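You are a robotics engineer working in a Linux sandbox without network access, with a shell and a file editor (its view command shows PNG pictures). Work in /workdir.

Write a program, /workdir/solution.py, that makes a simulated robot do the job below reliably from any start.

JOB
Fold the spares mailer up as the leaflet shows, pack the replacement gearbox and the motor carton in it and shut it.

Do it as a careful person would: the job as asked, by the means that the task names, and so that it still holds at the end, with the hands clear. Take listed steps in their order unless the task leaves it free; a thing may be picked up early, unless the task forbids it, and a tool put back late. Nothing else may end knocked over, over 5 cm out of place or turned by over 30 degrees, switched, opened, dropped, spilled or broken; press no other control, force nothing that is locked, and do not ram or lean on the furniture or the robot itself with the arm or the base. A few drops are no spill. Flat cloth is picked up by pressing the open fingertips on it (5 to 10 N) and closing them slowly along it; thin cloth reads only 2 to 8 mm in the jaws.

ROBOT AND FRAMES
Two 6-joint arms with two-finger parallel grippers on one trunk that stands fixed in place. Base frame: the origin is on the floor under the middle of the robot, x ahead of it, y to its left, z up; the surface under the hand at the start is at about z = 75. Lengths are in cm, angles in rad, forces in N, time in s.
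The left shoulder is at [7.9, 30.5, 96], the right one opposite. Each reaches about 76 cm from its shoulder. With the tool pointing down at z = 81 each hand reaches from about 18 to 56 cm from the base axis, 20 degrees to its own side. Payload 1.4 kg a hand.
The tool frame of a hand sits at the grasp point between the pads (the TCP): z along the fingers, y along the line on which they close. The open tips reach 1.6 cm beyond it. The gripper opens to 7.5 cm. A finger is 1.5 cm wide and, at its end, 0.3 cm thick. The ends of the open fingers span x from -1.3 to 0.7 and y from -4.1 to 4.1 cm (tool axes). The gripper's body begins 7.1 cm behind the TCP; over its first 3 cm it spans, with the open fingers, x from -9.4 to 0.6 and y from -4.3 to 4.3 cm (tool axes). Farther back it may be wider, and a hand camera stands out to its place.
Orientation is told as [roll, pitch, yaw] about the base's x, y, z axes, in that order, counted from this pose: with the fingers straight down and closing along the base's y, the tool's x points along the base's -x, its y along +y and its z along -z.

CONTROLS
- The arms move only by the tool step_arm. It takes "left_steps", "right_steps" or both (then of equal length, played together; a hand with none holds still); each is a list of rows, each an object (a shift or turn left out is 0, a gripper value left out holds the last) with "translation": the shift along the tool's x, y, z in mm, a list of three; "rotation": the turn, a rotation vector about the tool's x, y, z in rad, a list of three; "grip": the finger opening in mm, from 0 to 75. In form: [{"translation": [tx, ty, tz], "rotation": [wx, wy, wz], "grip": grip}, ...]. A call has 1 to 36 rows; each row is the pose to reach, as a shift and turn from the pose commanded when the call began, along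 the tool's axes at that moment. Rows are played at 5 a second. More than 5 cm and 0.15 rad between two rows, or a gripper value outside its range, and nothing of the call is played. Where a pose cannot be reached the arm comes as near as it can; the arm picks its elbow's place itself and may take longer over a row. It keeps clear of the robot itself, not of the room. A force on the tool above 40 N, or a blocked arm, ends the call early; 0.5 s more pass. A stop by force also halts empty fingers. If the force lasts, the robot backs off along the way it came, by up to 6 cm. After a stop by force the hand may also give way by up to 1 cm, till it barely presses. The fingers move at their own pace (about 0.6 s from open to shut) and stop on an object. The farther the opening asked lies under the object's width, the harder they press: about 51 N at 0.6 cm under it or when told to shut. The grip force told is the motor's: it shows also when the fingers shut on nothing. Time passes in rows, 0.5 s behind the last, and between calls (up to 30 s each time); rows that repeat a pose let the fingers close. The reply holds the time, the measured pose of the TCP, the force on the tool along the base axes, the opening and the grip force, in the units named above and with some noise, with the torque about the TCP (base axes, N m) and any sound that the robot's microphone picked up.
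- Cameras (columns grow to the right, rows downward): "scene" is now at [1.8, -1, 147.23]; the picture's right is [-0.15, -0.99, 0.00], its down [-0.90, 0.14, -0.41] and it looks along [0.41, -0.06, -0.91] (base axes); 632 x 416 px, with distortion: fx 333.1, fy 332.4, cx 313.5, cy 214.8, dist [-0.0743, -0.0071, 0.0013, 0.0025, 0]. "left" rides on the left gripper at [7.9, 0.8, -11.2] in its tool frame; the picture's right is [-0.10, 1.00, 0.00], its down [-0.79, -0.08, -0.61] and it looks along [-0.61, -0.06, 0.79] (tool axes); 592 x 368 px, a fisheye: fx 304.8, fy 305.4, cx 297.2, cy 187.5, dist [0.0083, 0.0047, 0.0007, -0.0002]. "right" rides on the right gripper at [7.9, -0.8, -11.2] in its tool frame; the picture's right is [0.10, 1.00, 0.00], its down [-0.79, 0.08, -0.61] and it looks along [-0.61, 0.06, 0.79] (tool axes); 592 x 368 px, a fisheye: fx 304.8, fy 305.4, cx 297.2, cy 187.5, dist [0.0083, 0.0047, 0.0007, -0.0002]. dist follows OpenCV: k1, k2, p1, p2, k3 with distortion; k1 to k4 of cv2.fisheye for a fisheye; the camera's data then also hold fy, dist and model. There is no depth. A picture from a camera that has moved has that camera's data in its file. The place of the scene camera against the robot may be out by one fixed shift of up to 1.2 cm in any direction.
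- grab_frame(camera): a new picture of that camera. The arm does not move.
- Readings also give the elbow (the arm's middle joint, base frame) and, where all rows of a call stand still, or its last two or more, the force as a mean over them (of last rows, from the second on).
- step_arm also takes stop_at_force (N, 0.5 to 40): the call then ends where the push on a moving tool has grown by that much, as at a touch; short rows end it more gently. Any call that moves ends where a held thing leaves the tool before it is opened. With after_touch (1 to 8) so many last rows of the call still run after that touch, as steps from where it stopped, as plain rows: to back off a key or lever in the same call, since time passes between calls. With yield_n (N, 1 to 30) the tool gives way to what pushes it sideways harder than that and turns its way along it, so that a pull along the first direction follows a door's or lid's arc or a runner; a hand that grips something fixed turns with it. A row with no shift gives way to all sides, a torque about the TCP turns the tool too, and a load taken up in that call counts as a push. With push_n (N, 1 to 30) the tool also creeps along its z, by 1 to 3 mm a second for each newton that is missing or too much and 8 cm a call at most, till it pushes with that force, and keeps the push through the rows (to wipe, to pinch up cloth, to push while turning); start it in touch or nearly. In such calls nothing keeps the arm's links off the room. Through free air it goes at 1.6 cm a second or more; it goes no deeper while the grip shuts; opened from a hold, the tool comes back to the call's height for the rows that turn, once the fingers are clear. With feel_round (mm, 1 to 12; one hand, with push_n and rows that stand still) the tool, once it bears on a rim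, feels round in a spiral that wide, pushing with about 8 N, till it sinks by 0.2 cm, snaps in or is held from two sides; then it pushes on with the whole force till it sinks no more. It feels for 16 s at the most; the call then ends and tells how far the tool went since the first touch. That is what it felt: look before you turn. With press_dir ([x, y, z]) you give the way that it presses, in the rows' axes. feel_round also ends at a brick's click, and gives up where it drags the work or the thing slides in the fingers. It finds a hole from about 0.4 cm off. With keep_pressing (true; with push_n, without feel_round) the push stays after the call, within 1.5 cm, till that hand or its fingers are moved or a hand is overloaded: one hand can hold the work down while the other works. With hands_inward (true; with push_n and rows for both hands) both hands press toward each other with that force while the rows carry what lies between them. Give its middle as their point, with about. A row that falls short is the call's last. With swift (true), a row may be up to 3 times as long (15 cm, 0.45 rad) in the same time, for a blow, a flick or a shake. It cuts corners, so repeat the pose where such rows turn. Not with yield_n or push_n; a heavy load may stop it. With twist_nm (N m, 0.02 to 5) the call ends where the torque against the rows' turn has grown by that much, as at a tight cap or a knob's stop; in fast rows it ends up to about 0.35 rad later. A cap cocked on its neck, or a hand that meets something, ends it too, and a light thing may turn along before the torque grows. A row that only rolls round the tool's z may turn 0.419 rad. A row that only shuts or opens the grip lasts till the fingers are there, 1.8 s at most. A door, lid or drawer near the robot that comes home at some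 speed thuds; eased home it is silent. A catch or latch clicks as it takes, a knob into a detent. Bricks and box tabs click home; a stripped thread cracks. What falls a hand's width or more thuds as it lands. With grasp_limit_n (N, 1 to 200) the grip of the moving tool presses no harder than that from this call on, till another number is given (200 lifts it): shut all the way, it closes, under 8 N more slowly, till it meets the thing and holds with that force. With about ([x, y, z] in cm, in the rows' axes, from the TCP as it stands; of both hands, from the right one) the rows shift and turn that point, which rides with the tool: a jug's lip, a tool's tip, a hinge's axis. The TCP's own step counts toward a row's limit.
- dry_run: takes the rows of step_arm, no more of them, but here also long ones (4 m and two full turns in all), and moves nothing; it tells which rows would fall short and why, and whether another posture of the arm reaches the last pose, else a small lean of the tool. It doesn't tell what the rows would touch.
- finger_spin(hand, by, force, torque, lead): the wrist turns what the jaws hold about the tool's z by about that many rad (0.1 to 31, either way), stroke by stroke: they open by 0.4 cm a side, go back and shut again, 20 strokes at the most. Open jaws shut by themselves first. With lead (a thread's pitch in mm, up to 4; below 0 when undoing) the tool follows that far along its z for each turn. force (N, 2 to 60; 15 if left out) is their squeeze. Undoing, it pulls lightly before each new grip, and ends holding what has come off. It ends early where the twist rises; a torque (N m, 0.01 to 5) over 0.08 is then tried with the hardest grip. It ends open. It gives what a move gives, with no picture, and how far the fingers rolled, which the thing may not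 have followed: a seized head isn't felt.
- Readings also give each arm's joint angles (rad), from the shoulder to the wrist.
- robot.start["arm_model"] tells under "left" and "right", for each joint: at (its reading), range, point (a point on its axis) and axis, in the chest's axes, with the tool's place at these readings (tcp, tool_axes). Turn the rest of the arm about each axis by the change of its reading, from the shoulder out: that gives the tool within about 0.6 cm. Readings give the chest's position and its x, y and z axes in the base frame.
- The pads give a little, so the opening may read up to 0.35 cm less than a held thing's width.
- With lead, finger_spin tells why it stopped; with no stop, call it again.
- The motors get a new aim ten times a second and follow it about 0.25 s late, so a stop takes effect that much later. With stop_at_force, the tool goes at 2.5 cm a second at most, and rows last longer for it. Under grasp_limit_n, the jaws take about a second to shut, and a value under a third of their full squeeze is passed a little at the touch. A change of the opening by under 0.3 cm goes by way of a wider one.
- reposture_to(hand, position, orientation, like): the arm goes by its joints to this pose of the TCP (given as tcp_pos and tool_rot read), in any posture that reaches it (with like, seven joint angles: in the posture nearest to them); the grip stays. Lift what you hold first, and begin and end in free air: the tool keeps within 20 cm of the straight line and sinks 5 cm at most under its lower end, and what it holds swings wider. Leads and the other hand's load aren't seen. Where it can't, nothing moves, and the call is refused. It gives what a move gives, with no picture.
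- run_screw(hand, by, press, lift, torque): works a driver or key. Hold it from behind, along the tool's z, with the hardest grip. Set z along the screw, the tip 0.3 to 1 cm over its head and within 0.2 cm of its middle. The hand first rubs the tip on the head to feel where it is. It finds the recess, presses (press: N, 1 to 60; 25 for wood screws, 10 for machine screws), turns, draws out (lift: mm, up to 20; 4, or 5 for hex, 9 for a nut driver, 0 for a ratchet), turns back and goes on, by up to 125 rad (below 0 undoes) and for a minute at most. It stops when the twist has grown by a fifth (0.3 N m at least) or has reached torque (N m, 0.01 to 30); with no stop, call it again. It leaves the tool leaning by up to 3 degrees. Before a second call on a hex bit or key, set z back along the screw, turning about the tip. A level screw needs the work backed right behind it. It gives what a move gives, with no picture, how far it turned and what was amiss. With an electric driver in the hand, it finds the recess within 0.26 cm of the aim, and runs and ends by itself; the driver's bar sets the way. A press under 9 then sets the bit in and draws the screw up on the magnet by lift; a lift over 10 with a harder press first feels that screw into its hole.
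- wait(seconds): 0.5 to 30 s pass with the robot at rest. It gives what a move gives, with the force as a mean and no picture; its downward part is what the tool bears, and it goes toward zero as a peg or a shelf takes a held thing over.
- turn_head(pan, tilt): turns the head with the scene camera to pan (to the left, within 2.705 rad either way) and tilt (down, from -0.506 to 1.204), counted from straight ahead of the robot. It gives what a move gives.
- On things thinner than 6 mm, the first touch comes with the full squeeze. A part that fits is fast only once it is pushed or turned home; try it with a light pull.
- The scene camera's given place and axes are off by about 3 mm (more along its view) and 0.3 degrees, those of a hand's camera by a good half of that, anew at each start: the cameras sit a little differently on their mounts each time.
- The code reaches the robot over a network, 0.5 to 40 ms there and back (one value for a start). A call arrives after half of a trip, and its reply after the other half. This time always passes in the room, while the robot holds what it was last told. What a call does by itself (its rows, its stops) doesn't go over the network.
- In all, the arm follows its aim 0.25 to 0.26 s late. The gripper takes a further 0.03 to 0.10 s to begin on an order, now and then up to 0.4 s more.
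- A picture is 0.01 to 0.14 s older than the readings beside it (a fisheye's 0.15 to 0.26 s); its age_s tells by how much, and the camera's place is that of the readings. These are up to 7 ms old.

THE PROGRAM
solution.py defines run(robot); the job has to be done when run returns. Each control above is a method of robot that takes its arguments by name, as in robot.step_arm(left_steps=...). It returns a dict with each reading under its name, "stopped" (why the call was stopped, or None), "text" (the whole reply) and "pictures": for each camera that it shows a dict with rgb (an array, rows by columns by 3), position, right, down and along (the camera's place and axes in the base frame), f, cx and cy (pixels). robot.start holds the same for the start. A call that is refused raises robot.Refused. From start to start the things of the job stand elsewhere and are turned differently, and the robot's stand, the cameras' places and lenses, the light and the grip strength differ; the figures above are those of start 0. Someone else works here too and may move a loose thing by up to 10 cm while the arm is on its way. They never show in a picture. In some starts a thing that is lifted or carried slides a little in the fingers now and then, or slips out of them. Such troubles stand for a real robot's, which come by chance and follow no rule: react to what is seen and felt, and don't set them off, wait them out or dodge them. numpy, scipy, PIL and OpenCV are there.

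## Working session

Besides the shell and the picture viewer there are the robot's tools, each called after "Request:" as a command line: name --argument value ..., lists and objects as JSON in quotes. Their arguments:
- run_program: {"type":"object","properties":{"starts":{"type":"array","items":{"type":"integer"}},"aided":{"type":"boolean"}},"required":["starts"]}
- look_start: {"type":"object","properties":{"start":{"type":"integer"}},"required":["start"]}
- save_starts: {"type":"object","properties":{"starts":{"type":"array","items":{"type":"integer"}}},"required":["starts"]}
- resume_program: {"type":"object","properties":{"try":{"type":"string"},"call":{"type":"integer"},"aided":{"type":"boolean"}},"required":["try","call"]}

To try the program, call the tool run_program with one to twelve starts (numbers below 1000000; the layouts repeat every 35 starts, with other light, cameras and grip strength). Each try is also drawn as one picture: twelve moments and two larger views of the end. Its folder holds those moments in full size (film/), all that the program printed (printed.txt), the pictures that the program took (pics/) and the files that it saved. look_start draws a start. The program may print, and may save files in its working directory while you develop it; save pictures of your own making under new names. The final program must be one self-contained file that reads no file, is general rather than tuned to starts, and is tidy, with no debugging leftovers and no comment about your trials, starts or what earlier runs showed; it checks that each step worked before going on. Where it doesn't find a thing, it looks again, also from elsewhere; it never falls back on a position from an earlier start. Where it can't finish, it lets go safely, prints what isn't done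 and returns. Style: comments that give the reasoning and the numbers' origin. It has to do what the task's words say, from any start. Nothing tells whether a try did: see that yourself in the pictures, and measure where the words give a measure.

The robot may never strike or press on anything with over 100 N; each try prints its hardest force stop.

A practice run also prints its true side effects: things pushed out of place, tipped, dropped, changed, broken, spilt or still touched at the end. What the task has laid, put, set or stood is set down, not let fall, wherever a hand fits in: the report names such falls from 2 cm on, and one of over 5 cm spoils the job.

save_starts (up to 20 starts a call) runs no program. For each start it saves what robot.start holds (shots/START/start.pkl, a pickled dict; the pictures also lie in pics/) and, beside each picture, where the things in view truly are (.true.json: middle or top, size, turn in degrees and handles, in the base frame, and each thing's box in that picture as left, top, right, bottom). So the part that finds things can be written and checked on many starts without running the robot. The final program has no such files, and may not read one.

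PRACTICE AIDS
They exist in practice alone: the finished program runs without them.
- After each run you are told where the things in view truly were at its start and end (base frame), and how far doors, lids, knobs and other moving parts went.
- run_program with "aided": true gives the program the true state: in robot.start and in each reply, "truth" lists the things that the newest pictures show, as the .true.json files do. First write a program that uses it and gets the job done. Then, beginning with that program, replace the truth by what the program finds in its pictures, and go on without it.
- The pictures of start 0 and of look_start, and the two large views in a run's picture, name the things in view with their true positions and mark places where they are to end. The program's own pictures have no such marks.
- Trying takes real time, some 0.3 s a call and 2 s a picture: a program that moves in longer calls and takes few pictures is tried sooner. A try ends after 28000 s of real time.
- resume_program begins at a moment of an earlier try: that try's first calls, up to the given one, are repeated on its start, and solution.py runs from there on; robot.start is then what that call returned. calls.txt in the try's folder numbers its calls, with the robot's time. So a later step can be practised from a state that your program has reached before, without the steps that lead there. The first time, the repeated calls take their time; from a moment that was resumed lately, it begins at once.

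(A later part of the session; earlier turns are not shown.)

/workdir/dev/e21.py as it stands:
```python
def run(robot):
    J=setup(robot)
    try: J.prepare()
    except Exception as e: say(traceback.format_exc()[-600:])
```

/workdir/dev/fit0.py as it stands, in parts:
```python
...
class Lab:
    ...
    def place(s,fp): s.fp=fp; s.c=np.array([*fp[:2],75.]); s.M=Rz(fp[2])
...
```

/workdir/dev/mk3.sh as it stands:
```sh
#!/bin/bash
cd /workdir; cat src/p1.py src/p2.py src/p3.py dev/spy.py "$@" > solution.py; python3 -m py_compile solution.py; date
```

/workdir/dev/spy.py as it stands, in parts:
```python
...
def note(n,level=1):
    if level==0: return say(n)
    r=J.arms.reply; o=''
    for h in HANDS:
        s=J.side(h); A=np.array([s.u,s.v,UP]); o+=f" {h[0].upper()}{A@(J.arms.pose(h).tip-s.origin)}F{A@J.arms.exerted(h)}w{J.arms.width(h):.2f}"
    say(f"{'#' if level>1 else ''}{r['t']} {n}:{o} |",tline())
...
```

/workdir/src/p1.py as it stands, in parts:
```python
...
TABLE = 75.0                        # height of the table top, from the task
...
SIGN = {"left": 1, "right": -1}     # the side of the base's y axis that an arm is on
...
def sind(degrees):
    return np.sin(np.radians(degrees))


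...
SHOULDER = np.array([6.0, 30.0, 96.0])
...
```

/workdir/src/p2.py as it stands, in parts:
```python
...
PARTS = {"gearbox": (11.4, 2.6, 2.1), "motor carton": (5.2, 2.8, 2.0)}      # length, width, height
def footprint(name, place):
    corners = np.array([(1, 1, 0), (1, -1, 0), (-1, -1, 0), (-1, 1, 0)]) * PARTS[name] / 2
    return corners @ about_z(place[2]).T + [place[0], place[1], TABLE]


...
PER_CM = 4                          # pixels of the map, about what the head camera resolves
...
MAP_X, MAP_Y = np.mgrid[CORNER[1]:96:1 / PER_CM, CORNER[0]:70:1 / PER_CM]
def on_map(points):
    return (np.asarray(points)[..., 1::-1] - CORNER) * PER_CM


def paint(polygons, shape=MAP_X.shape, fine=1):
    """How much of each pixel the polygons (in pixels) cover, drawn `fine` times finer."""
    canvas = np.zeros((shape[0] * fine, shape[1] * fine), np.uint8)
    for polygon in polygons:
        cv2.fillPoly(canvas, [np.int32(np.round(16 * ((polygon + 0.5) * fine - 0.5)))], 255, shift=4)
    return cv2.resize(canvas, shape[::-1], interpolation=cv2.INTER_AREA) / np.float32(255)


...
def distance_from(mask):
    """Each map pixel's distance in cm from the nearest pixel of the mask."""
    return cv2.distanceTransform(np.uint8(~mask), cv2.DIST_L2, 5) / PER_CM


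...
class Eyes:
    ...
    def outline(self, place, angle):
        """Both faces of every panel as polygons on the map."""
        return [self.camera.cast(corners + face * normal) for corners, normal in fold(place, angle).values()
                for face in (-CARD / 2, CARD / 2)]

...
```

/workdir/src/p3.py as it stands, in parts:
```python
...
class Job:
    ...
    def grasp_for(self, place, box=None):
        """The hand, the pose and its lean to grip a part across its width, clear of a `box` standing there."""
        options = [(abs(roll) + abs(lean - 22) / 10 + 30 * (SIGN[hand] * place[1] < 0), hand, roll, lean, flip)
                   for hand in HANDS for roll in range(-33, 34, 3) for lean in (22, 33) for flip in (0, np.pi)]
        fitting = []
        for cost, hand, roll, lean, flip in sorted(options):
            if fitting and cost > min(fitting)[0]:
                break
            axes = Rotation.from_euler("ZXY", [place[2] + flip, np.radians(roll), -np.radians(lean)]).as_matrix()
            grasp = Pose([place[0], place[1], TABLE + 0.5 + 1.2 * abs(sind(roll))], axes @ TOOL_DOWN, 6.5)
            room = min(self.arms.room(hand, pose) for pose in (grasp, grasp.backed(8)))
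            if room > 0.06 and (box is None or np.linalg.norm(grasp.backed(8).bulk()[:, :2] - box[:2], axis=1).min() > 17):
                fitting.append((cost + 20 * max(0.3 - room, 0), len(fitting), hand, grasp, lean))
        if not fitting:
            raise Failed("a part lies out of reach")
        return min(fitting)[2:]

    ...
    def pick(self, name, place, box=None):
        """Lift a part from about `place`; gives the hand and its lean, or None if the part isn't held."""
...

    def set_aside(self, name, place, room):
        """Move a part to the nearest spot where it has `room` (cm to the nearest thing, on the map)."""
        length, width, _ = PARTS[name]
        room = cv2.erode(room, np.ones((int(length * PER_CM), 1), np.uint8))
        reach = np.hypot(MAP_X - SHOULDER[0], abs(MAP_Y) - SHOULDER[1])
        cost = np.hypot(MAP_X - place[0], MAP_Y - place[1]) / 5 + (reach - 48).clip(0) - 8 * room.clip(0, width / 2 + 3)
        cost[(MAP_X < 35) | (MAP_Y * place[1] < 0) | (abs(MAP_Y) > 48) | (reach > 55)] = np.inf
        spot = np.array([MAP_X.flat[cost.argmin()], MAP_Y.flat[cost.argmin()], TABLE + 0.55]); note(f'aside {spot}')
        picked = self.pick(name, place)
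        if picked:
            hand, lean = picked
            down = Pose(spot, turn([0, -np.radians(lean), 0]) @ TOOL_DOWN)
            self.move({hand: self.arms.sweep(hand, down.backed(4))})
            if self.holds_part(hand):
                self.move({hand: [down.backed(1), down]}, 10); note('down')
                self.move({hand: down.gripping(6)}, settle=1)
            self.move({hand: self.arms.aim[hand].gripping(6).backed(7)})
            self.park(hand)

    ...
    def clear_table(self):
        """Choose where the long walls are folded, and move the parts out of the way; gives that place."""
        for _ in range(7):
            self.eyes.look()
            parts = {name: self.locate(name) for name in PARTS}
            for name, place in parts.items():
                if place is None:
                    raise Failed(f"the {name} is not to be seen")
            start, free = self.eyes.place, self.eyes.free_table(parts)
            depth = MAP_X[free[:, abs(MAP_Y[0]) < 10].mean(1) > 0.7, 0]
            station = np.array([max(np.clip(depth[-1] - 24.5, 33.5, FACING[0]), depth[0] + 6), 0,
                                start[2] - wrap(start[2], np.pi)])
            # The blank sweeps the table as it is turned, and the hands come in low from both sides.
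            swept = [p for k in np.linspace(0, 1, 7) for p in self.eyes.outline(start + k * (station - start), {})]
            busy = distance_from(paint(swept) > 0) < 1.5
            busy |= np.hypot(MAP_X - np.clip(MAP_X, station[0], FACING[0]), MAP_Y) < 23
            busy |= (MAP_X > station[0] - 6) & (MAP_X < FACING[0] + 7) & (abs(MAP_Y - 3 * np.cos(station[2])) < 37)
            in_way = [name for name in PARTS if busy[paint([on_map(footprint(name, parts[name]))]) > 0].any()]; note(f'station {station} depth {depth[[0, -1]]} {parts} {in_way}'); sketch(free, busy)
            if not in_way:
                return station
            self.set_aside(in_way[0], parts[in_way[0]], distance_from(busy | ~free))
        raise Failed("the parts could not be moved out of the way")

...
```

```bash
cd /workdir && python3 - <<'E'
p=open('src/p3.py').read()
p=p.replace('''        options = [(abs(roll) + abs(lean - 22) / 10 + 30 * (SIGN[hand] * place[1] < 0), hand, roll, lean, flip)
                   for hand in HANDS for roll in range(-33, 34, 3) for lean in (22, 33) for flip in (0, np.pi)]''','''        options = [(abs(roll) + cost + 30 * (SIGN[hand] * place[1] < 0), hand, roll, lean, flip)
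                   for hand in HANDS for roll in range(-33, 34, 3) for flip in (0, np.pi)
                   for cost, lean in ((0, 22), (1, 33), (7, 6), (8, -12))]''')
a,b=p.index('    def set_aside('),p.index('        picked = self.pick(name, place)')
p=p[:a]+'''    def set_aside(self, name, place, box=None):
        """Move a part to a free spot nearby that is out of the way and easy to reach."""
        length, width, _ = PARTS[name]
        mailer = paint(self.eyes.outline(self.eyes.place, self.eyes.angle)) > 0
        on_table, out_of_way = (cv2.erode(distance_from(mask), np.ones((int(length * PER_CM), 1))) - width / 2
                                for mask in (~self.free | mailer, self.busy))
        stretch = np.hypot(MAP_X - SHOULDER[0], abs(MAP_Y) - SHOULDER[1]) - 25 * sind(self.grasp_for(place, box)[2])
        cost = (np.hypot(MAP_X - place[0], MAP_Y - place[1]) / 5 + (stretch - 39).clip(0)
                - 9 * np.minimum(on_table, 4) - 6 * np.minimum(out_of_way, 2))
        cost[(MAP_X < 35) | (MAP_Y * place[1] < 0) | (abs(MAP_Y) > 48) | (stretch > 46)] = np.inf
        spot = np.array([MAP_X.flat[cost.argmin()], MAP_Y.flat[cost.argmin()], TABLE + 0.55]); note(f'aside {spot}')
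'''+p[b:].replace('picked = self.pick(name, place)','picked = self.pick(name, place, box)')
p=p.replace('''            in_way = [name for name in PARTS if busy[paint([on_map(footprint(name, parts[name]))]) > 0].any()];''','''            self.free, self.busy = free, busy
            in_way = [name for name, place in parts.items()
                      if busy[paint([on_map(footprint(name, place))]) > 0].any() or self.grasp_for(place)[2] < 20];''')
p=p.replace("self.set_aside(in_way[0], parts[in_way[0]], distance_from(busy | ~free))","self.set_aside(in_way[0], parts[in_way[0]])")
open('src/p3.py','w').write(p)
E
dev/mk3.sh dev/e21.py
```

```text
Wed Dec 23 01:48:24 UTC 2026
```

Request:
run_program --starts '[13,10,23,31]' --aided true

```text
start 13: the program ran to its end; ended at 76 s after 68 calls; force stops 0; side effects: none; picture: runs/050_start13/film.png
truly, at the start (base frame, cm): spares mailer middle [35.3, -8.1, 75.1], turned 166.0 degrees; replacement gearbox middle [32.3, 19.0, 76.0], turned 24.0 degrees; spares mailer inside top [35.2, -8.5, 75.3], turned 166.0 degrees; motor carton middle [20.6, -37.5, 76.0], turned 146.0 degrees; spares mailer lid middle [31.6, -22.7, 75.1], turned to -0.0 degrees (shut 90.0, open 0.0); spares mailer right front ear middle [26.9, 1.7, 75.1], turned to -0.0 degrees (shut 90.0, open 0.0); spares mailer tuck flap middle [29.8, -29.6, 75.1], turned to -0.0 degrees (shut 90.0, open 0.0); spares mailer back wall middle [33.4, -15.5, 75.1], turned to -0.0 degrees (shut 90.0, open 0.0); spares mailer left lid wing middle [41.1, -25.1, 75.1], turned to 0.0 degrees (shut 90.0, open 0.0); spares mailer right lid wing middle [22.0, -20.2, 75.1], turned to 0.0 degrees (shut 90.0, open 0.0); spares mailer front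 wall middle [37.1, -0.8, 75.1], turned to 0.0 degrees (shut 90.0, open 0.0); spares mailer right outer wall middle [23.8, -5.2, 75.1], turned to -0.0 degrees (shut 90.0, open 0.0); spares mailer right wall top middle [20.7, -4.4, 75.1], turned to -0.0 degrees (shut 90.0, open 0.0); spares mailer left back ear middle [43.6, -17.9, 75.1], turned to 0.0 degrees (shut 90.0, open 0.0); spares mailer right back ear middle [23.3, -12.7, 75.1], turned to 0.0 degrees (shut 90.0, open 0.0); spares mailer right inner wall middle [17.6, -3.6, 75.1], turned to -0.0 degrees (shut 90.0, open 0.0)
truly, at the end (base frame, cm): spares mailer middle [34.8, -2.7, 75.2], turned 177.0 degrees; replacement gearbox middle [35.2, 36.1, 76.0], turned 0.0 degrees; spares mailer inside top [34.8, -3.1, 75.3], turned 177.0 degrees; motor carton middle [34.1, -43.9, 76.0], turned 179.0 degrees; spares mailer tuck flap middle [33.5, -24.8, 75.2], turned to 0.2 degrees (shut 90.0, open 0.0); spares mailer right lid wing middle [24.1, -17.1, 75.2], turned to 0.4 degrees (shut 90.0, open 0.0); spares mailer lid middle [33.9, -17.7, 75.1], turned to 0.0 degrees (shut 90.0, open 0.0); clipboard middle [35.5, 71.0, 75.9], turned -84.0 degrees; spares mailer left lid wing middle [43.8, -18.3, 75.2], turned to 0.2 degrees (shut 90.0, open 0.0); spares mailer right back ear middle [23.9, -9.5, 75.2], turned to 0.5 degrees (shut 90.0, open 0.0); spares mailer back wall middle [34.4, -10.3, 75.2], turned to 0.0 degrees (shut 90.0, open 0.0); spares mailer right front ear middle [24.8, 5.3, 75.2], turned to 0.1 degrees (shut 90.0, open 0.0); spares mailer front wall middle [35.3, 4.8, 75.2], turned to -0.3 degrees (shut 90.0, open 0.0); spares mailer left back ear middle [44.9, -10.8, 75.2], turned to 0.2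 degrees (shut 90.0, open 0.0)
truly, parts that move: spares mailer lid turns from 90 (shut) to 0 (open) degrees: -0 at the start, -0 to -0 on the way, 0 at the end; spares mailer right front ear turns from 90 (shut) to 0 (open) degrees: -0 at the start, -0 to 0.1 on the way, 0.1 at the end; spares mailer tuck flap turns from 90 (shut) to 0 (open) degrees: -0 at the start, -0 to 0.2 on the way, 0.2 at the end; spares mailer back wall turns from 90 (shut) to 0 (open) degrees: -0 at the start, -0 to -0 on the way, 0 at the end; spares mailer left lid wing turns from 90 (shut) to 0 (open) degrees: 0 at the start, 0 to 0.2 on the way, 0.2 at the end; spares mailer right lid wing turns from 90 (shut) to 0 (open) degrees: 0 at the start, 0 to 0.4 on the way, 0.4 at the end; spares mailer front wall turns from 90 (shut) to 0 (open) degrees: 0 at the start, -0.3 to 0 on the way, -0.3 at the end; spares mailer right outer wall turns from 90 (shut) to 0 (open) degrees: -0 at the start, -0 to 0.1 on the way, 0.1 at the end

start 10: the program ran to its end; ended at 68 s after 52 calls; force stops 0; side effects: none; picture: runs/050_start10/film.png
truly, at the start (base frame, cm): spares mailer middle [47.6, 2.3, 75.1], turned -95.0 degrees; replacement gearbox middle [57.2, 41.5, 76.0], turned -157.0 degrees; spares mailer inside top [48.0, 2.3, 75.3], turned -95.0 degrees; motor carton middle [62.4, -22.6, 76.0], turned 107.0 degrees; packing box middle [3.0, 73.0, 79.0], turned 3.0 degrees; spares mailer right inner wall middle [45.9, -15.9, 75.1], turned to -0.0 degrees (shut 90.0, open 0.0); packing box lid middle [2.5, 82.0, 89.0], turned to 105.0 degrees (shut 0.0, open 120.0); spares mailer left inner wall middle [49.3, 20.5, 75.1], turned to -0.0 degrees (shut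 90.0, open 0.0); spares mailer right wall top middle [46.2, -12.7, 75.1], turned to -0.0 degrees (shut 90.0, open 0.0); spares mailer left front ear middle [41.2, 13.5, 75.1], turned to -0.0 degrees (shut 90.0, open 0.0)
truly, at the end (base frame, cm): spares mailer middle [41.4, -0.3, 75.2], turned -176.0 degrees; replacement gearbox middle [57.2, 41.5, 76.0], turned -157.0 degrees; spares mailer inside top [41.4, -0.7, 75.3], turned -176.0 degrees; motor carton middle [62.4, -22.6, 76.0], turned 107.0 degrees; spares mailer tuck flap middle [42.8, -22.4, 75.2], turned to 0.2 degrees (shut 90.0, open 0.0); spares mailer right lid wing middle [32.5, -15.9, 75.2], turned to 0.4 degrees (shut 90.0, open 0.0); spares mailer lid middle [42.3, -15.4, 75.1], turned to 0.0 degrees (shut 90.0, open 0.0); spares mailer right back ear middle [31.4, -8.4, 75.2], turned to 0.5 degrees (shut 90.0, open 0.0); packing box middle [3.0, 73.0, 79.0], turned 3.0 degrees; spares mailer right front ear middle [30.5, 6.4, 75.2], turned to 0.1 degrees (shut 90.0, open 0.0); spares mailer front wall middle [40.9, 7.2, 75.2], turned to 0.0 degrees (shut 90.0, open 0.0); spares mailer back wall middle [41.9, -7.9, 75.2], turned to -0.1 degrees (shut 90.0, open 0.0); spares mailer left lid wing middle [52.1, -14.7, 75.2], turned to 0.4 degrees (shut 90.0, open 0.0)
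truly, parts that move: spares mailer right inner wall turns from 90 (shut) to 0 (open) degrees: -0 at the start, -0 to -0 on the way, -0 at the end; packing box lid turns from 0 (shut) to 120 (open) degrees: 105 at the start, 105 to 105 on the way, 105 at the end; spares mailer left inner wall turns from 90 (shut) to 0 (open) degrees: -0 at the start, -0 to -0 on the way, -0 at the end; spares mailer right wall top turns from 90 (shut) to 0 (open) degrees: -0 at the start, -0 to -0 on the way, -0 at the end; spares mailer left front ear turns from 90 (shut) to 0 (open) degrees: -0 at the start, -0 to 0.2 on the way, 0.2 at the end; spares mailer left wall top turns from 90 (shut) to 0 (open) degrees: -0 at the start, -0 to -0 on the way, -0 at the end; spares mailer left outer wall turns from 90 (shut) to 0 (open) degrees: -0 at the start, -0 to 0.1 on the way, 0.1 at the end; spares mailer right front ear turns from 90 (shut) to 0 (open) degrees: -0 at the start, -0 to 0.1 on the way, 0.1 at the end

start 23: the program ran to its end; ended at 21 s after 22 calls; force stops 0; side effects: none; picture: runs/050_start23/film.png
truly, at the start (base frame, cm): spares mailer middle [25.4, -14.8, 75.1], turned -113.0 degrees; replacement gearbox middle [22.0, 15.8, 76.0], turned 65.0 degrees; spares mailer inside top [25.8, -15.0, 75.3], turned -113.0 degrees; motor carton middle [30.3, -37.8, 76.0], turned -33.0 degrees; spares mailer right back ear middle [28.1, -27.4, 75.1], turned to 0.0 degrees (shut 90.0, open 0.0); spares mailer left front ear middle [22.7, -2.2, 75.1], turned to -0.0 degrees (shut 90.0, open 0.0); spares mailer left outer wall middle [30.1, -4.0, 75.1], turned to -0.0 degrees (shut 90.0, open 0.0); spares mailer left wall top middle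 [31.4, -1.0, 75.1], turned to -0.0 degrees (shut 90.0, open 0.0); spares mailer right outer wall middle [20.8, -25.7, 75.1], turned to -0.0 degrees (shut 90.0, open 0.0); spares mailer right wall top middle [19.5, -28.7, 75.1], turned to -0.0 degrees (shut 90.0, open 0.0); spares mailer left inner wall middle [32.6, 2.0, 75.1], turned to -0.0 degrees (shut 90.0, open 0.0); spares mailer right inner wall middle [18.2, -31.6, 75.1], turned to -0.0 degrees (shut 90.0, open 0.0); spares mailer right lid wing middle [35.4, -29.8, 75.1], turned to 0.0 degrees (shut 90.0, open 0.0); spares mailer left back ear middle [36.4, -8.1, 75.1], turned to 0.0 degrees (shut 90.0, open 0.0); spares mailer front wall middle [18.5, -11.8, 75.1], turned to 0.0 degrees (shut 90.0, open 0.0); spares mailer back wall middle [32.4, -17.8, 75.1], turned to -0.0 degrees (shut 90.0, open 0.0)
truly, at the end (base frame, cm): spares mailer middle [25.4, -14.8, 75.1], turned -113.0 degrees; replacement gearbox middle [22.0, 15.8, 76.0], turned 65.0 degrees; spares mailer inside top [25.8, -15.0, 75.3], turned -113.0 degrees; motor carton middle [30.3, -37.8, 76.0], turned -33.0 degrees; spares mailer right inner wall middle [18.2, -31.6, 75.1], turned to -0.0 degrees (shut 90.0, open 0.0); spares mailer right lid wing middle [35.4, -29.8, 75.1], turned to 0.0 degrees (shut 90.0, open 0.0); spares mailer right back ear middle [28.1, -27.4, 75.1], turned to 0.0 degrees (shut 90.0, open 0.0); spares mailer right wall top middle [19.5, -28.7, 75.1], turned to -0.0 degrees (shut 90.0, open 0.0); spares mailer right outer wall middle [20.8, -25.7, 75.1], turned to -0.0 degrees (shut 90.0, open 0.0); spares mailer right front ear middle [14.5, -21.6, 75.1], turned to -0.0 degrees (shut 90.0, open 0.0);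 spares mailer lid middle [39.3, -20.7, 75.1], turned to -0.0 degrees (shut 90.0, open 0.0); spares mailer back wall middle [32.4, -17.8, 75.1], turned to -0.0 degrees (shut 90.0, open 0.0); spares mailer tuck flap middle [45.8, -23.5, 75.1], turned to -0.0 degrees (shut 90.0, open 0.0); clipboard middle [35.5, 71.0, 75.9], turned -84.0 degrees; spares mailer front wall middle [18.5, -11.8, 75.1], turned to 0.0 degrees (shut 90.0, open 0.0); spares mailer left lid wing middle [43.1, -11.7, 75.1], turned to 0.0 degrees (shut 90.0, open 0.0)
truly, parts that move: spares mailer right back ear turns from 90 (shut) to 0 (open) degrees: 0 at the start, 0 to 0 on the way, 0 at the end; spares mailer left front ear turns from 90 (shut) to 0 (open) degrees: -0 at the start, -0 to -0 on the way, -0 at the end; spares mailer left outer wall turns from 90 (shut) to 0 (open) degrees: -0 at the start, -0 to -0 on the way, -0 at the end; spares mailer left wall top turns from 90 (shut) to 0 (open) degrees: -0 at the start, -0 to -0 on the way, -0 at the end; spares mailer right outer wall turns from 90 (shut) to 0 (open) degrees: -0 at the start, -0 to -0 on the way, -0 at the end; spares mailer right wall top turns from 90 (shut) to 0 (open) degrees: -0 at the start, -0 to -0 on the way, -0 at the end; spares mailer left inner wall turns from 90 (shut) to 0 (open) degrees: -0 at the start, -0 to -0 on the way, -0 at the end; spares mailer right inner wall turns from 90 (shut) to 0 (open) degrees: -0 at the start, -0 to -0 on the way, -0 at the end

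start 31: the program ran to its end; ended at 81 s after 68 calls; force stops 0; side effects: none; picture: runs/050_start31/film.png
truly, at the start (base frame, cm): spares mailer middle [45.7, 17.6, 75.1], turned -134.0 degrees; replacement gearbox middle [45.8, 35.8, 76.0], turned -157.0 degrees; spares mailer inside top [45.9, 17.3, 75.3], turned -134.0 degrees; motor carton middle [41.4, -9.5, 76.0], turned 146.0 degrees; spares mailer front wall middle [40.2, 22.9, 75.1], turned to 0.0 degrees (shut 90.0, open 0.0); spares mailer right front ear middle [33.0, 15.2, 75.1], turned to -0.0 degrees (shut 90.0, open 0.0); spares mailer right outer wall middle [37.4, 9.1, 75.1], turned to -0.0 degrees (shut 90.0, open 0.0); spares mailer left front ear middle [47.6, 30.3, 75.1], turned to -0.0 degrees (shut 90.0, open 0.0); spares mailer right wall top middle [35.1, 6.8, 75.1], turned to -0.0 degrees (shut 90.0, open 0.0); spares mailer right inner wall middle [32.9, 4.5, 75.1], turned to -0.0 degrees (shut 90.0, open 0.0); spares mailer left outer wall middle [53.9, 26.1, 75.1], turned to -0.0 degrees (shut 90.0, open 0.0); spares mailer right back ear middle [43.7, 4.9, 75.1], turned to 0.0 degrees (shut 90.0, open 0.0); spares mailer back wall middle [51.1, 12.3, 75.1], turned to -0.0 degrees (shut 90.0, open 0.0); spares mailer left wall top middle [56.2, 28.4, 75.1], turned to -0.0 degrees (shut 90.0, open 0.0); spares mailer left back ear middle [58.3, 19.9, 75.1], turned to 0.0 degrees (shut 90.0, open 0.0); spares mailer left inner wall middle [58.4, 30.7, 75.1], turned to -0.0 degrees (shut 90.0, open 0.0)
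truly, at the end (base frame, cm): spares mailer middle [43.2, 2.1, 75.2], turned 180.0 degrees; replacement gearbox middle [41.8, 38.3, 76.0], turned -180.0 degrees; spares mailer inside top [43.2, 1.7, 75.3], turned 180.0 degrees; motor carton middle [54.3, -28.3, 76.0], turned 179.0 degrees; spares mailer tuck flap middle [43.1, -20.0, 75.2], turned to 0.3 degrees (shut 90.0, open 0.0); spares mailer right lid wing middle [33.3, -12.9, 75.2], turned to 0.4 degrees (shut 90.0, open 0.0); spares mailer right front ear middle [32.7, 9.6, 75.2], turned to 1.0 degrees (shut 90.0, open 0.0); spares mailer lid middle [43.2, -12.9, 75.2], turned to 0.0 degrees (shut 90.0, open 0.0); spares mailer front wall middle [43.2, 9.7, 75.1], turned to 0.0 degrees (shut 90.0, open 0.0); spares mailer right back ear middle [32.7, -5.3, 75.2], turned to 0.5 degrees (shut 90.0, open 0.0)
truly, parts that move: spares mailer front wall turns from 90 (shut) to 0 (open) degrees: 0 at the start, 0 to 0 on the way, 0 at the end; spares mailer right front ear turns from 90 (shut) to 0 (open) degrees: -0 at the start, -0 to 1 on the way, 1 at the end; spares mailer right outer wall turns from 90 (shut) to 0 (open) degrees: -0 at the start, -0 to 0.1 on the way, 0.1 at the end; spares mailer left front ear turns from 90 (shut) to 0 (open) degrees: -0 at the start, -0 to 0.3 on the way, 0.3 at the end; spares mailer right wall top turns from 90 (shut) to 0 (open) degrees: -0 at the start, -0 to -0 on the way, -0 at the end; spares mailer right inner wall turns from 90 (shut) to 0 (open) degrees: -0 at the start, -0 to -0 on the way, -0 at the end; spares mailer left outer wall turns from 90 (shut) to 0 (open) degrees: -0 at the start, -0 to 0.1 on the way, 0 at the end; spares mailer right back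 ear turns from 90 (shut) to 0 (open) degrees: 0 at the start, 0 to 0.5 on the way, 0.5 at the end
```

```bash
cd /workdir; for D in $(ls -d runs/*|tail -4); do echo $D; cat $D/log.txt | sed 's/array//g' | dev/f.sh | grep -v "^#rim" | cut -c1-200; done
```

```text
runs/050_start10
   @ replacement gearbox [57.2, 41.5, 76.0] -157.0 0
   @ motor carton [62.4, -22.6, 76.0] 107.0 0
14.6 look 14 cost 4 at [49.7  2.5] 264 err [2.1 0.2] -0.8
14.6 look 15 cost 4 at [49.7  2.5] 264 err [2.1 0.2] -0.8
#gearbox score 0.88 of 495
#motor carton score 0.70 of 1138
14.6 station [43.2 0. 3.1] depth [37.2 79.8] {'gearbox': ([60.2, 42.2, 0.4]), 'motor carton': ([ 64.8, -22.8, 1.8])} []: L 39.3 24.6 20.2 F 0 0 1 w7.50 R 48.2 15.5 20.3 F 0 0 0 w7.50 | M 47.6 2.3 -95
#left lean 5 spot [-8 -6  0]
#right lean 19 spot [6 6 0]
19.6 slide: L 8. 5.9 0.4 F 0 0 -9 R 6. -5.8 0.4 F 0 0 -8 | 
24.6 slid: L 5.7 0.9 0.4 F -3 -2 -8 R 10.8 8.3 0.8 F -1 5 -9 | M 43.0 -0.4 -145
29.1 look 22 cost 4 at [45.  -0.3] 215 err [2.  0.1] -0.2
#left lean 5 spot [-2 -8  0]
#right lean 5 spot [ 4 12  0]
33.2 slide: L 8. -2.1 0.5 F 0 0 -9 R 12.1 4.2 0.2 F 0 0 -8 | 
36.7 slid: L 6.1 -5.5 0.4 F -4 -2 -9 R 5.4 11.9 0.6 F -4 2 -10 | M 41.6 -0.6 -174
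41.0 look 27 cost 5 at [43.5 -0.5] 186 err [1.9 0.1] -0.1
#left lean 5 spot [-2 -8  0]
#right lean 5 spot [ 2 16  0]
45.0 slide: L 8. -2. 0.4 F 0 0 -8 R 15.9 2.1 0.3 F 0 0 -8 | 
46.9 slid: L 8.3 -2.6 0.4 F 0 -4 -8 R 15.2 3.5 0.5 F -2 4 -9 | M 41.4 -0.4 -177
51.2 look 32 cost 4 at [43.3 -0.2] 183 err [1.9 0.1] -0.8
68.5 look 52 cost 4 at [43.3 -0.2] 183 err [1.9 0.1] -0.8
runs/050_start13
   @ replacement gearbox [32.3, 19.0, 76.0] 24.0 0
   @ motor carton [20.6, -37.5, 76.0] 146.0 0
15.7 look 14 cost 2 at [36.2 -7.2] 166 err [0.9 0.9] -0.1
15.7 look 15 cost 2 at [36.2 -7.2] 166 err [0.9 0.9] -0.1
#gearbox score 0.89 of 640
#motor carton score 0.64 of 796
15.7 station [35.2 0. 3.1] depth [20.5 59.8] {'gearbox': ([33. , 20.2, 0.4]), 'motor carton': ([ 20.8, -36.2, 5.8])} ['gearbox', 'motor carton']: L 47.7 21. 19.7 F 0 0 1 w7.49 R 37.3 -0.9 19.8 F 0 0 1
15.7 aside [35. 37.2 75.5]: | 
#gearbox score 0.79 of 562
19.2 over gearbox [33. 20.2 0.4] [32.2 19.5 0.4] lean 22: L 24. 12.2 7.9 F 0 0 0 w6.51 | 
23.3 grip: L 25. 10.2 0.7 F 0 -1 -3 w2.48 | 
24.4 up: L 23.9 12.2 4.8 F 0 1 3 w2.48 | 
27.9 down: L 42.9 12.2 0.8 F 0 -1 -4 w2.48 | 
   @ replacement gearbox [35.2, 36.1, 76.0] 0.0 0
31.4 look 28 cost 2 at [36.2 -7.2] 166 err [0.9 0.9] -0.2
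#gearbox score 0.91 of 729
#motor carton score 0.64 of 780
31.4 station [35.2 0. 3.1] depth [20.5 59.8] {'gearbox': ([36. , 37.8, 0. ]), 'motor carton': ([ 20.8, -36.2, 5.8])} ['motor carton']: L 47.1 21.3 19.9 F 0 0 1 w7.49 | 
31.4 aside [ 35. -43.2 75.5]: | 
#motor carton score 0.74 of 558
33.6 over motor carton [ 20.8 -36.2 5.8] [ 21.5 -36.8 2.5] lean -12: R 32.5 6.4 8.7 F 0 1 -3 w6.51 | 
37.8 grip: R 32.3 7.1 0.6 F 0 0 -1 w2.69 | 
38.9 up: R 32.6 6.1 5.1 F 0 -1 3 w2.69 | 
42.7 down: R 35.1 -7.8 0.9 F 0 1 -2 w2.69 | 
   @ motor carton [34.1, -43.9, 76.0] 179.0 0
46.7 look 41 cost 2 at [36.2 -7.2] 166 err [0.9 0.9] -0.1
#gearbox score 0.91 of 737
#motor carton score 0.77 of 926
46.7 station [35.2 0. 3.1] depth [20.5 59.8] {'gearbox': ([36. , 37.8, 0. ]), 'motor carton': ([ 35. , -43.2, 3.2])} []: R 37.9 -0.3 19.7 F 0 0 2 w7.49 | 
#left lean 5 spot [ 2 -8  0]
#right lean 5 spot [-2 16  0]
51.0 slide: L 8. 2.4 -0. F 0 0 -7 R 15.9 -2. 0.4 F 0 0 -8 | 
54.5 slid: L 14.1 7.9 0.2 F 2 2 -8 R 8.9 -3.5 0.4 F -5 -1 -10 | M 34.8 -2.7 177
58.4 look 48 cost 2 at [35.8 -1.7] 177 err [1. 1.] -0.2
75.9 look 68 cost 2 at [35.7 -1.7] 177 err [0.9 1. ] -0.2
runs/050_start23
   @ replacement gearbox [22.0, 15.8, 76.0] 65.0 0
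   @ motor carton [30.3, -37.8, 76.0] -33.0 0
16.1 look 14 cost 2 at [ 25.9 -14.4] 247 err [0.5 0.4] -0.0
16.1 look 15 cost 2 at [ 25.9 -14.4] 247 err [0.5 0.4] -0.0
#gearbox score 0.54 of 169
#gearbox score 0.57 of 145
#gearbox score 0.59 of 188
#motor carton score 0.87 of 717
Traceback (most recent call last):
  File "solution.py", line 1260, in run
    try: J.prepare()
         ~~~~~~~~~^^
  File "solution.py", line 1193, in prepare
    station = self.clear_table()
  File "solution.py", line 1141, in clear_table
    raise Failed(f"the {name} is not to be seen")
<run_path>.Failed: the gearbox is not to be seen

runs/050_start31
   @ replacement gearbox [45.8, 35.8, 76.0] -157.0 0
   @ motor carton [41.4, -9.5, 76.0] 146.0 0
14.6 look 14 cost 2 at [45.2 17.8] 226 err [-0.5  0.2] -0.1
14.6 look 15 cost 2 at [45.2 17.8] 226 err [-0.5  0.2] -0.1
#gearbox score 0.90 of 522
#motor carton score 0.80 of 1351
14.6 station [41.5 0. 3.1] depth [30.2 72.2] {'gearbox': ([45.5, 36.2, 0.4]), 'motor carton': ([41. , -9.5, 2.6])} ['gearbox', 'motor carton']: L 6.6 31.6 19.9 F 0 0 0 w7.50 R 57.3 -29.7 19.7 F 0 0 1 
14.6 aside [42.2 38.5 75.5]: | 
#gearbox score 0.84 of 555
18.1 over gearbox [45.5 36.2 0.4] [46.2 36.2 0.4] lean 22: L 10.7 13.8 8.1 F 0 0 -1 w6.49 | 
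22.4 grip: L 13.8 12.1 0.8 F 0 0 -2 w2.51 | 
23.5 up: L 12.2 13. 4.9 F -1 0 2 w2.51 | 
26.3 down: L 12.6 16.8 0.7 F 0 0 -2 w2.51 | 
   @ replacement gearbox [41.8, 38.3, 76.0] -180.0 0
29.9 look 28 cost 2 at [45.2 17.9] 226 err [-0.5  0.2] -0.3
#gearbox score 0.93 of 616
#motor carton score 0.80 of 1340
29.9 station [41.5 0. 3.1] depth [30.2 72.2] {'gearbox': ([41.5, 38.5, 0. ]), 'motor carton': ([41. , -9.5, 2.6])} ['motor carton']: L 5.7 31. 20. F 0 0 0 w7.50 | 
29.9 aside [ 54.2 -27.8 75.5]: | 
#motor carton score 0.63 of 682
33.7 over motor carton [41. -9.5 2.6] [41.5 -9.2 2.5] lean 22: R 23.4 -13.1 8. F 0 0 0 w6.49 | 
38.0 grip: R 22. -16.3 0.7 F 0 0 -1 w2.73 | 
39.1 up: R 22.5 -14.4 4.7 F 0 0 2 w2.73 | 
42.9 down: R 26.4 -38.4 0.8 F 0 0 -1 w2.73 | 
   @ motor carton [54.3, -28.3, 76.0] 179.0 0
47.4 look 41 cost 2 at [45.2 17.9] 226 err [-0.5  0.2] -0.3
#gearbox score 0.93 of 613
#motor carton score 0.83 of 1310
47.4 station [41.5 0. 3.1] depth [30. 72.2] {'gearbox': ([41.5, 38.5, 0. ]), 'motor carton': ([ 53.8, -28.2, 3.2])} []: R 56.9 -30.3 20. F 0 0 0 w7.50 | 
#left lean 5 spot [-2 -8  0]
#right lean 33 spot [ 2 16  0]
52.6 slide: L 2.1 8.1 0.5 F 0 0 -9 R 2. -16. 1.2 F -2 0 -11 | 
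59.6 slid: L -7.3 -7.1 0.6 F -3 -3 -9 R 29.6 -16.7 0.3 F 5 1 -6 | M 43.2 2.2 180
63.8 look 48 cost 2 at [42.7  2.2] 180 err [-0.5  0.1] -0.1
81.2 look 68 cost 2 at [42.7  2.2] 180 err [-0.5  0.1] -0.1
```

```bash
cd /workdir; grep -h "^#rim" runs/050_start{10,13,31}/log.txt | awk '{printf "%s%s/%s ", substr($2,1,1),$3,$5} NR%18==0{print ""}'; grep -h "^#rim" runs/050_start10/log.txt | tail -12 | cut -d[ -f2 | tr '\n' ' '; python3 - <<'E'
import cv2,glob,numpy as np
O=[cv2.imread(sorted(glob.glob(f'runs/050_start{s}/map*'))[0]) for s in (10,13,31)]
a=cv2.imread(sorted(glob.glob('runs/050_start23/pics/*scene.png'))[2])[240:336,130:266]
O.append(cv2.resize(a,None,fx=4,fy=4,interpolation=cv2.INTER_CUBIC))
cv2.imwrite('tmp/m.png',np.vstack([np.hstack(O[:2]),np.hstack(O[2:])]))
E
```

```text
l174/5 r132/4 l256/2 r254/4 l255/1 r263/2 l109/2 r165/3 l137/3 r172/6 l182/2 r172/2 l181/2 r181/2 l150/1 r144/2 l189/2 r162/1 
l61/6 r213/3 l249/11 r201/0 l121/2 r189/1 l126/4 r131/0 l109/5 r163/1 l246/1 r204/2 l165/5 r153/3 l122/2 r128/1 l168/2 r134/0 
l250/2 r88/2 l226/1 r254/1 l178/0 r214/1 l119/1 r175/5 l146/1 r161/1 l217/5 r230/2 l181/4 r182/2 l149/1 r155/3 l170/0 r152/1 
0.12, -0.19, 0.18, 0.01, 0.4, 0.22] 0.14, -0.32, 0.14, 0.3, 0.45, -0.03] -0.12, 0.34, -0.17, 0.27, 0.26, -0.28] -0.0, -0.37, -0.34, -0.98, -0.26, 0.26] -0.04, -0.12, -0.13, 0.07, -0.04, -0.21] 0.07, 0.19, -0.05, -0.13, 0.05, 0.12] 0.15, 0.05, -0.16, 0.02, -0.05, 0.18] 0.03, -0.16, -0.11, 0.04, -0.19, -0.17] -0.08, -0.11, -0.03, 0.13, 0.12, 0.0] -0.09, 0.17, 0.01, 0.1, 0.02, 0.1] 0.17, 0.04, -0.06, 0.2, 0.08, -0.04] 0.1, -0.02, -0.04, -0.06, -0.17, 0.09] 
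```

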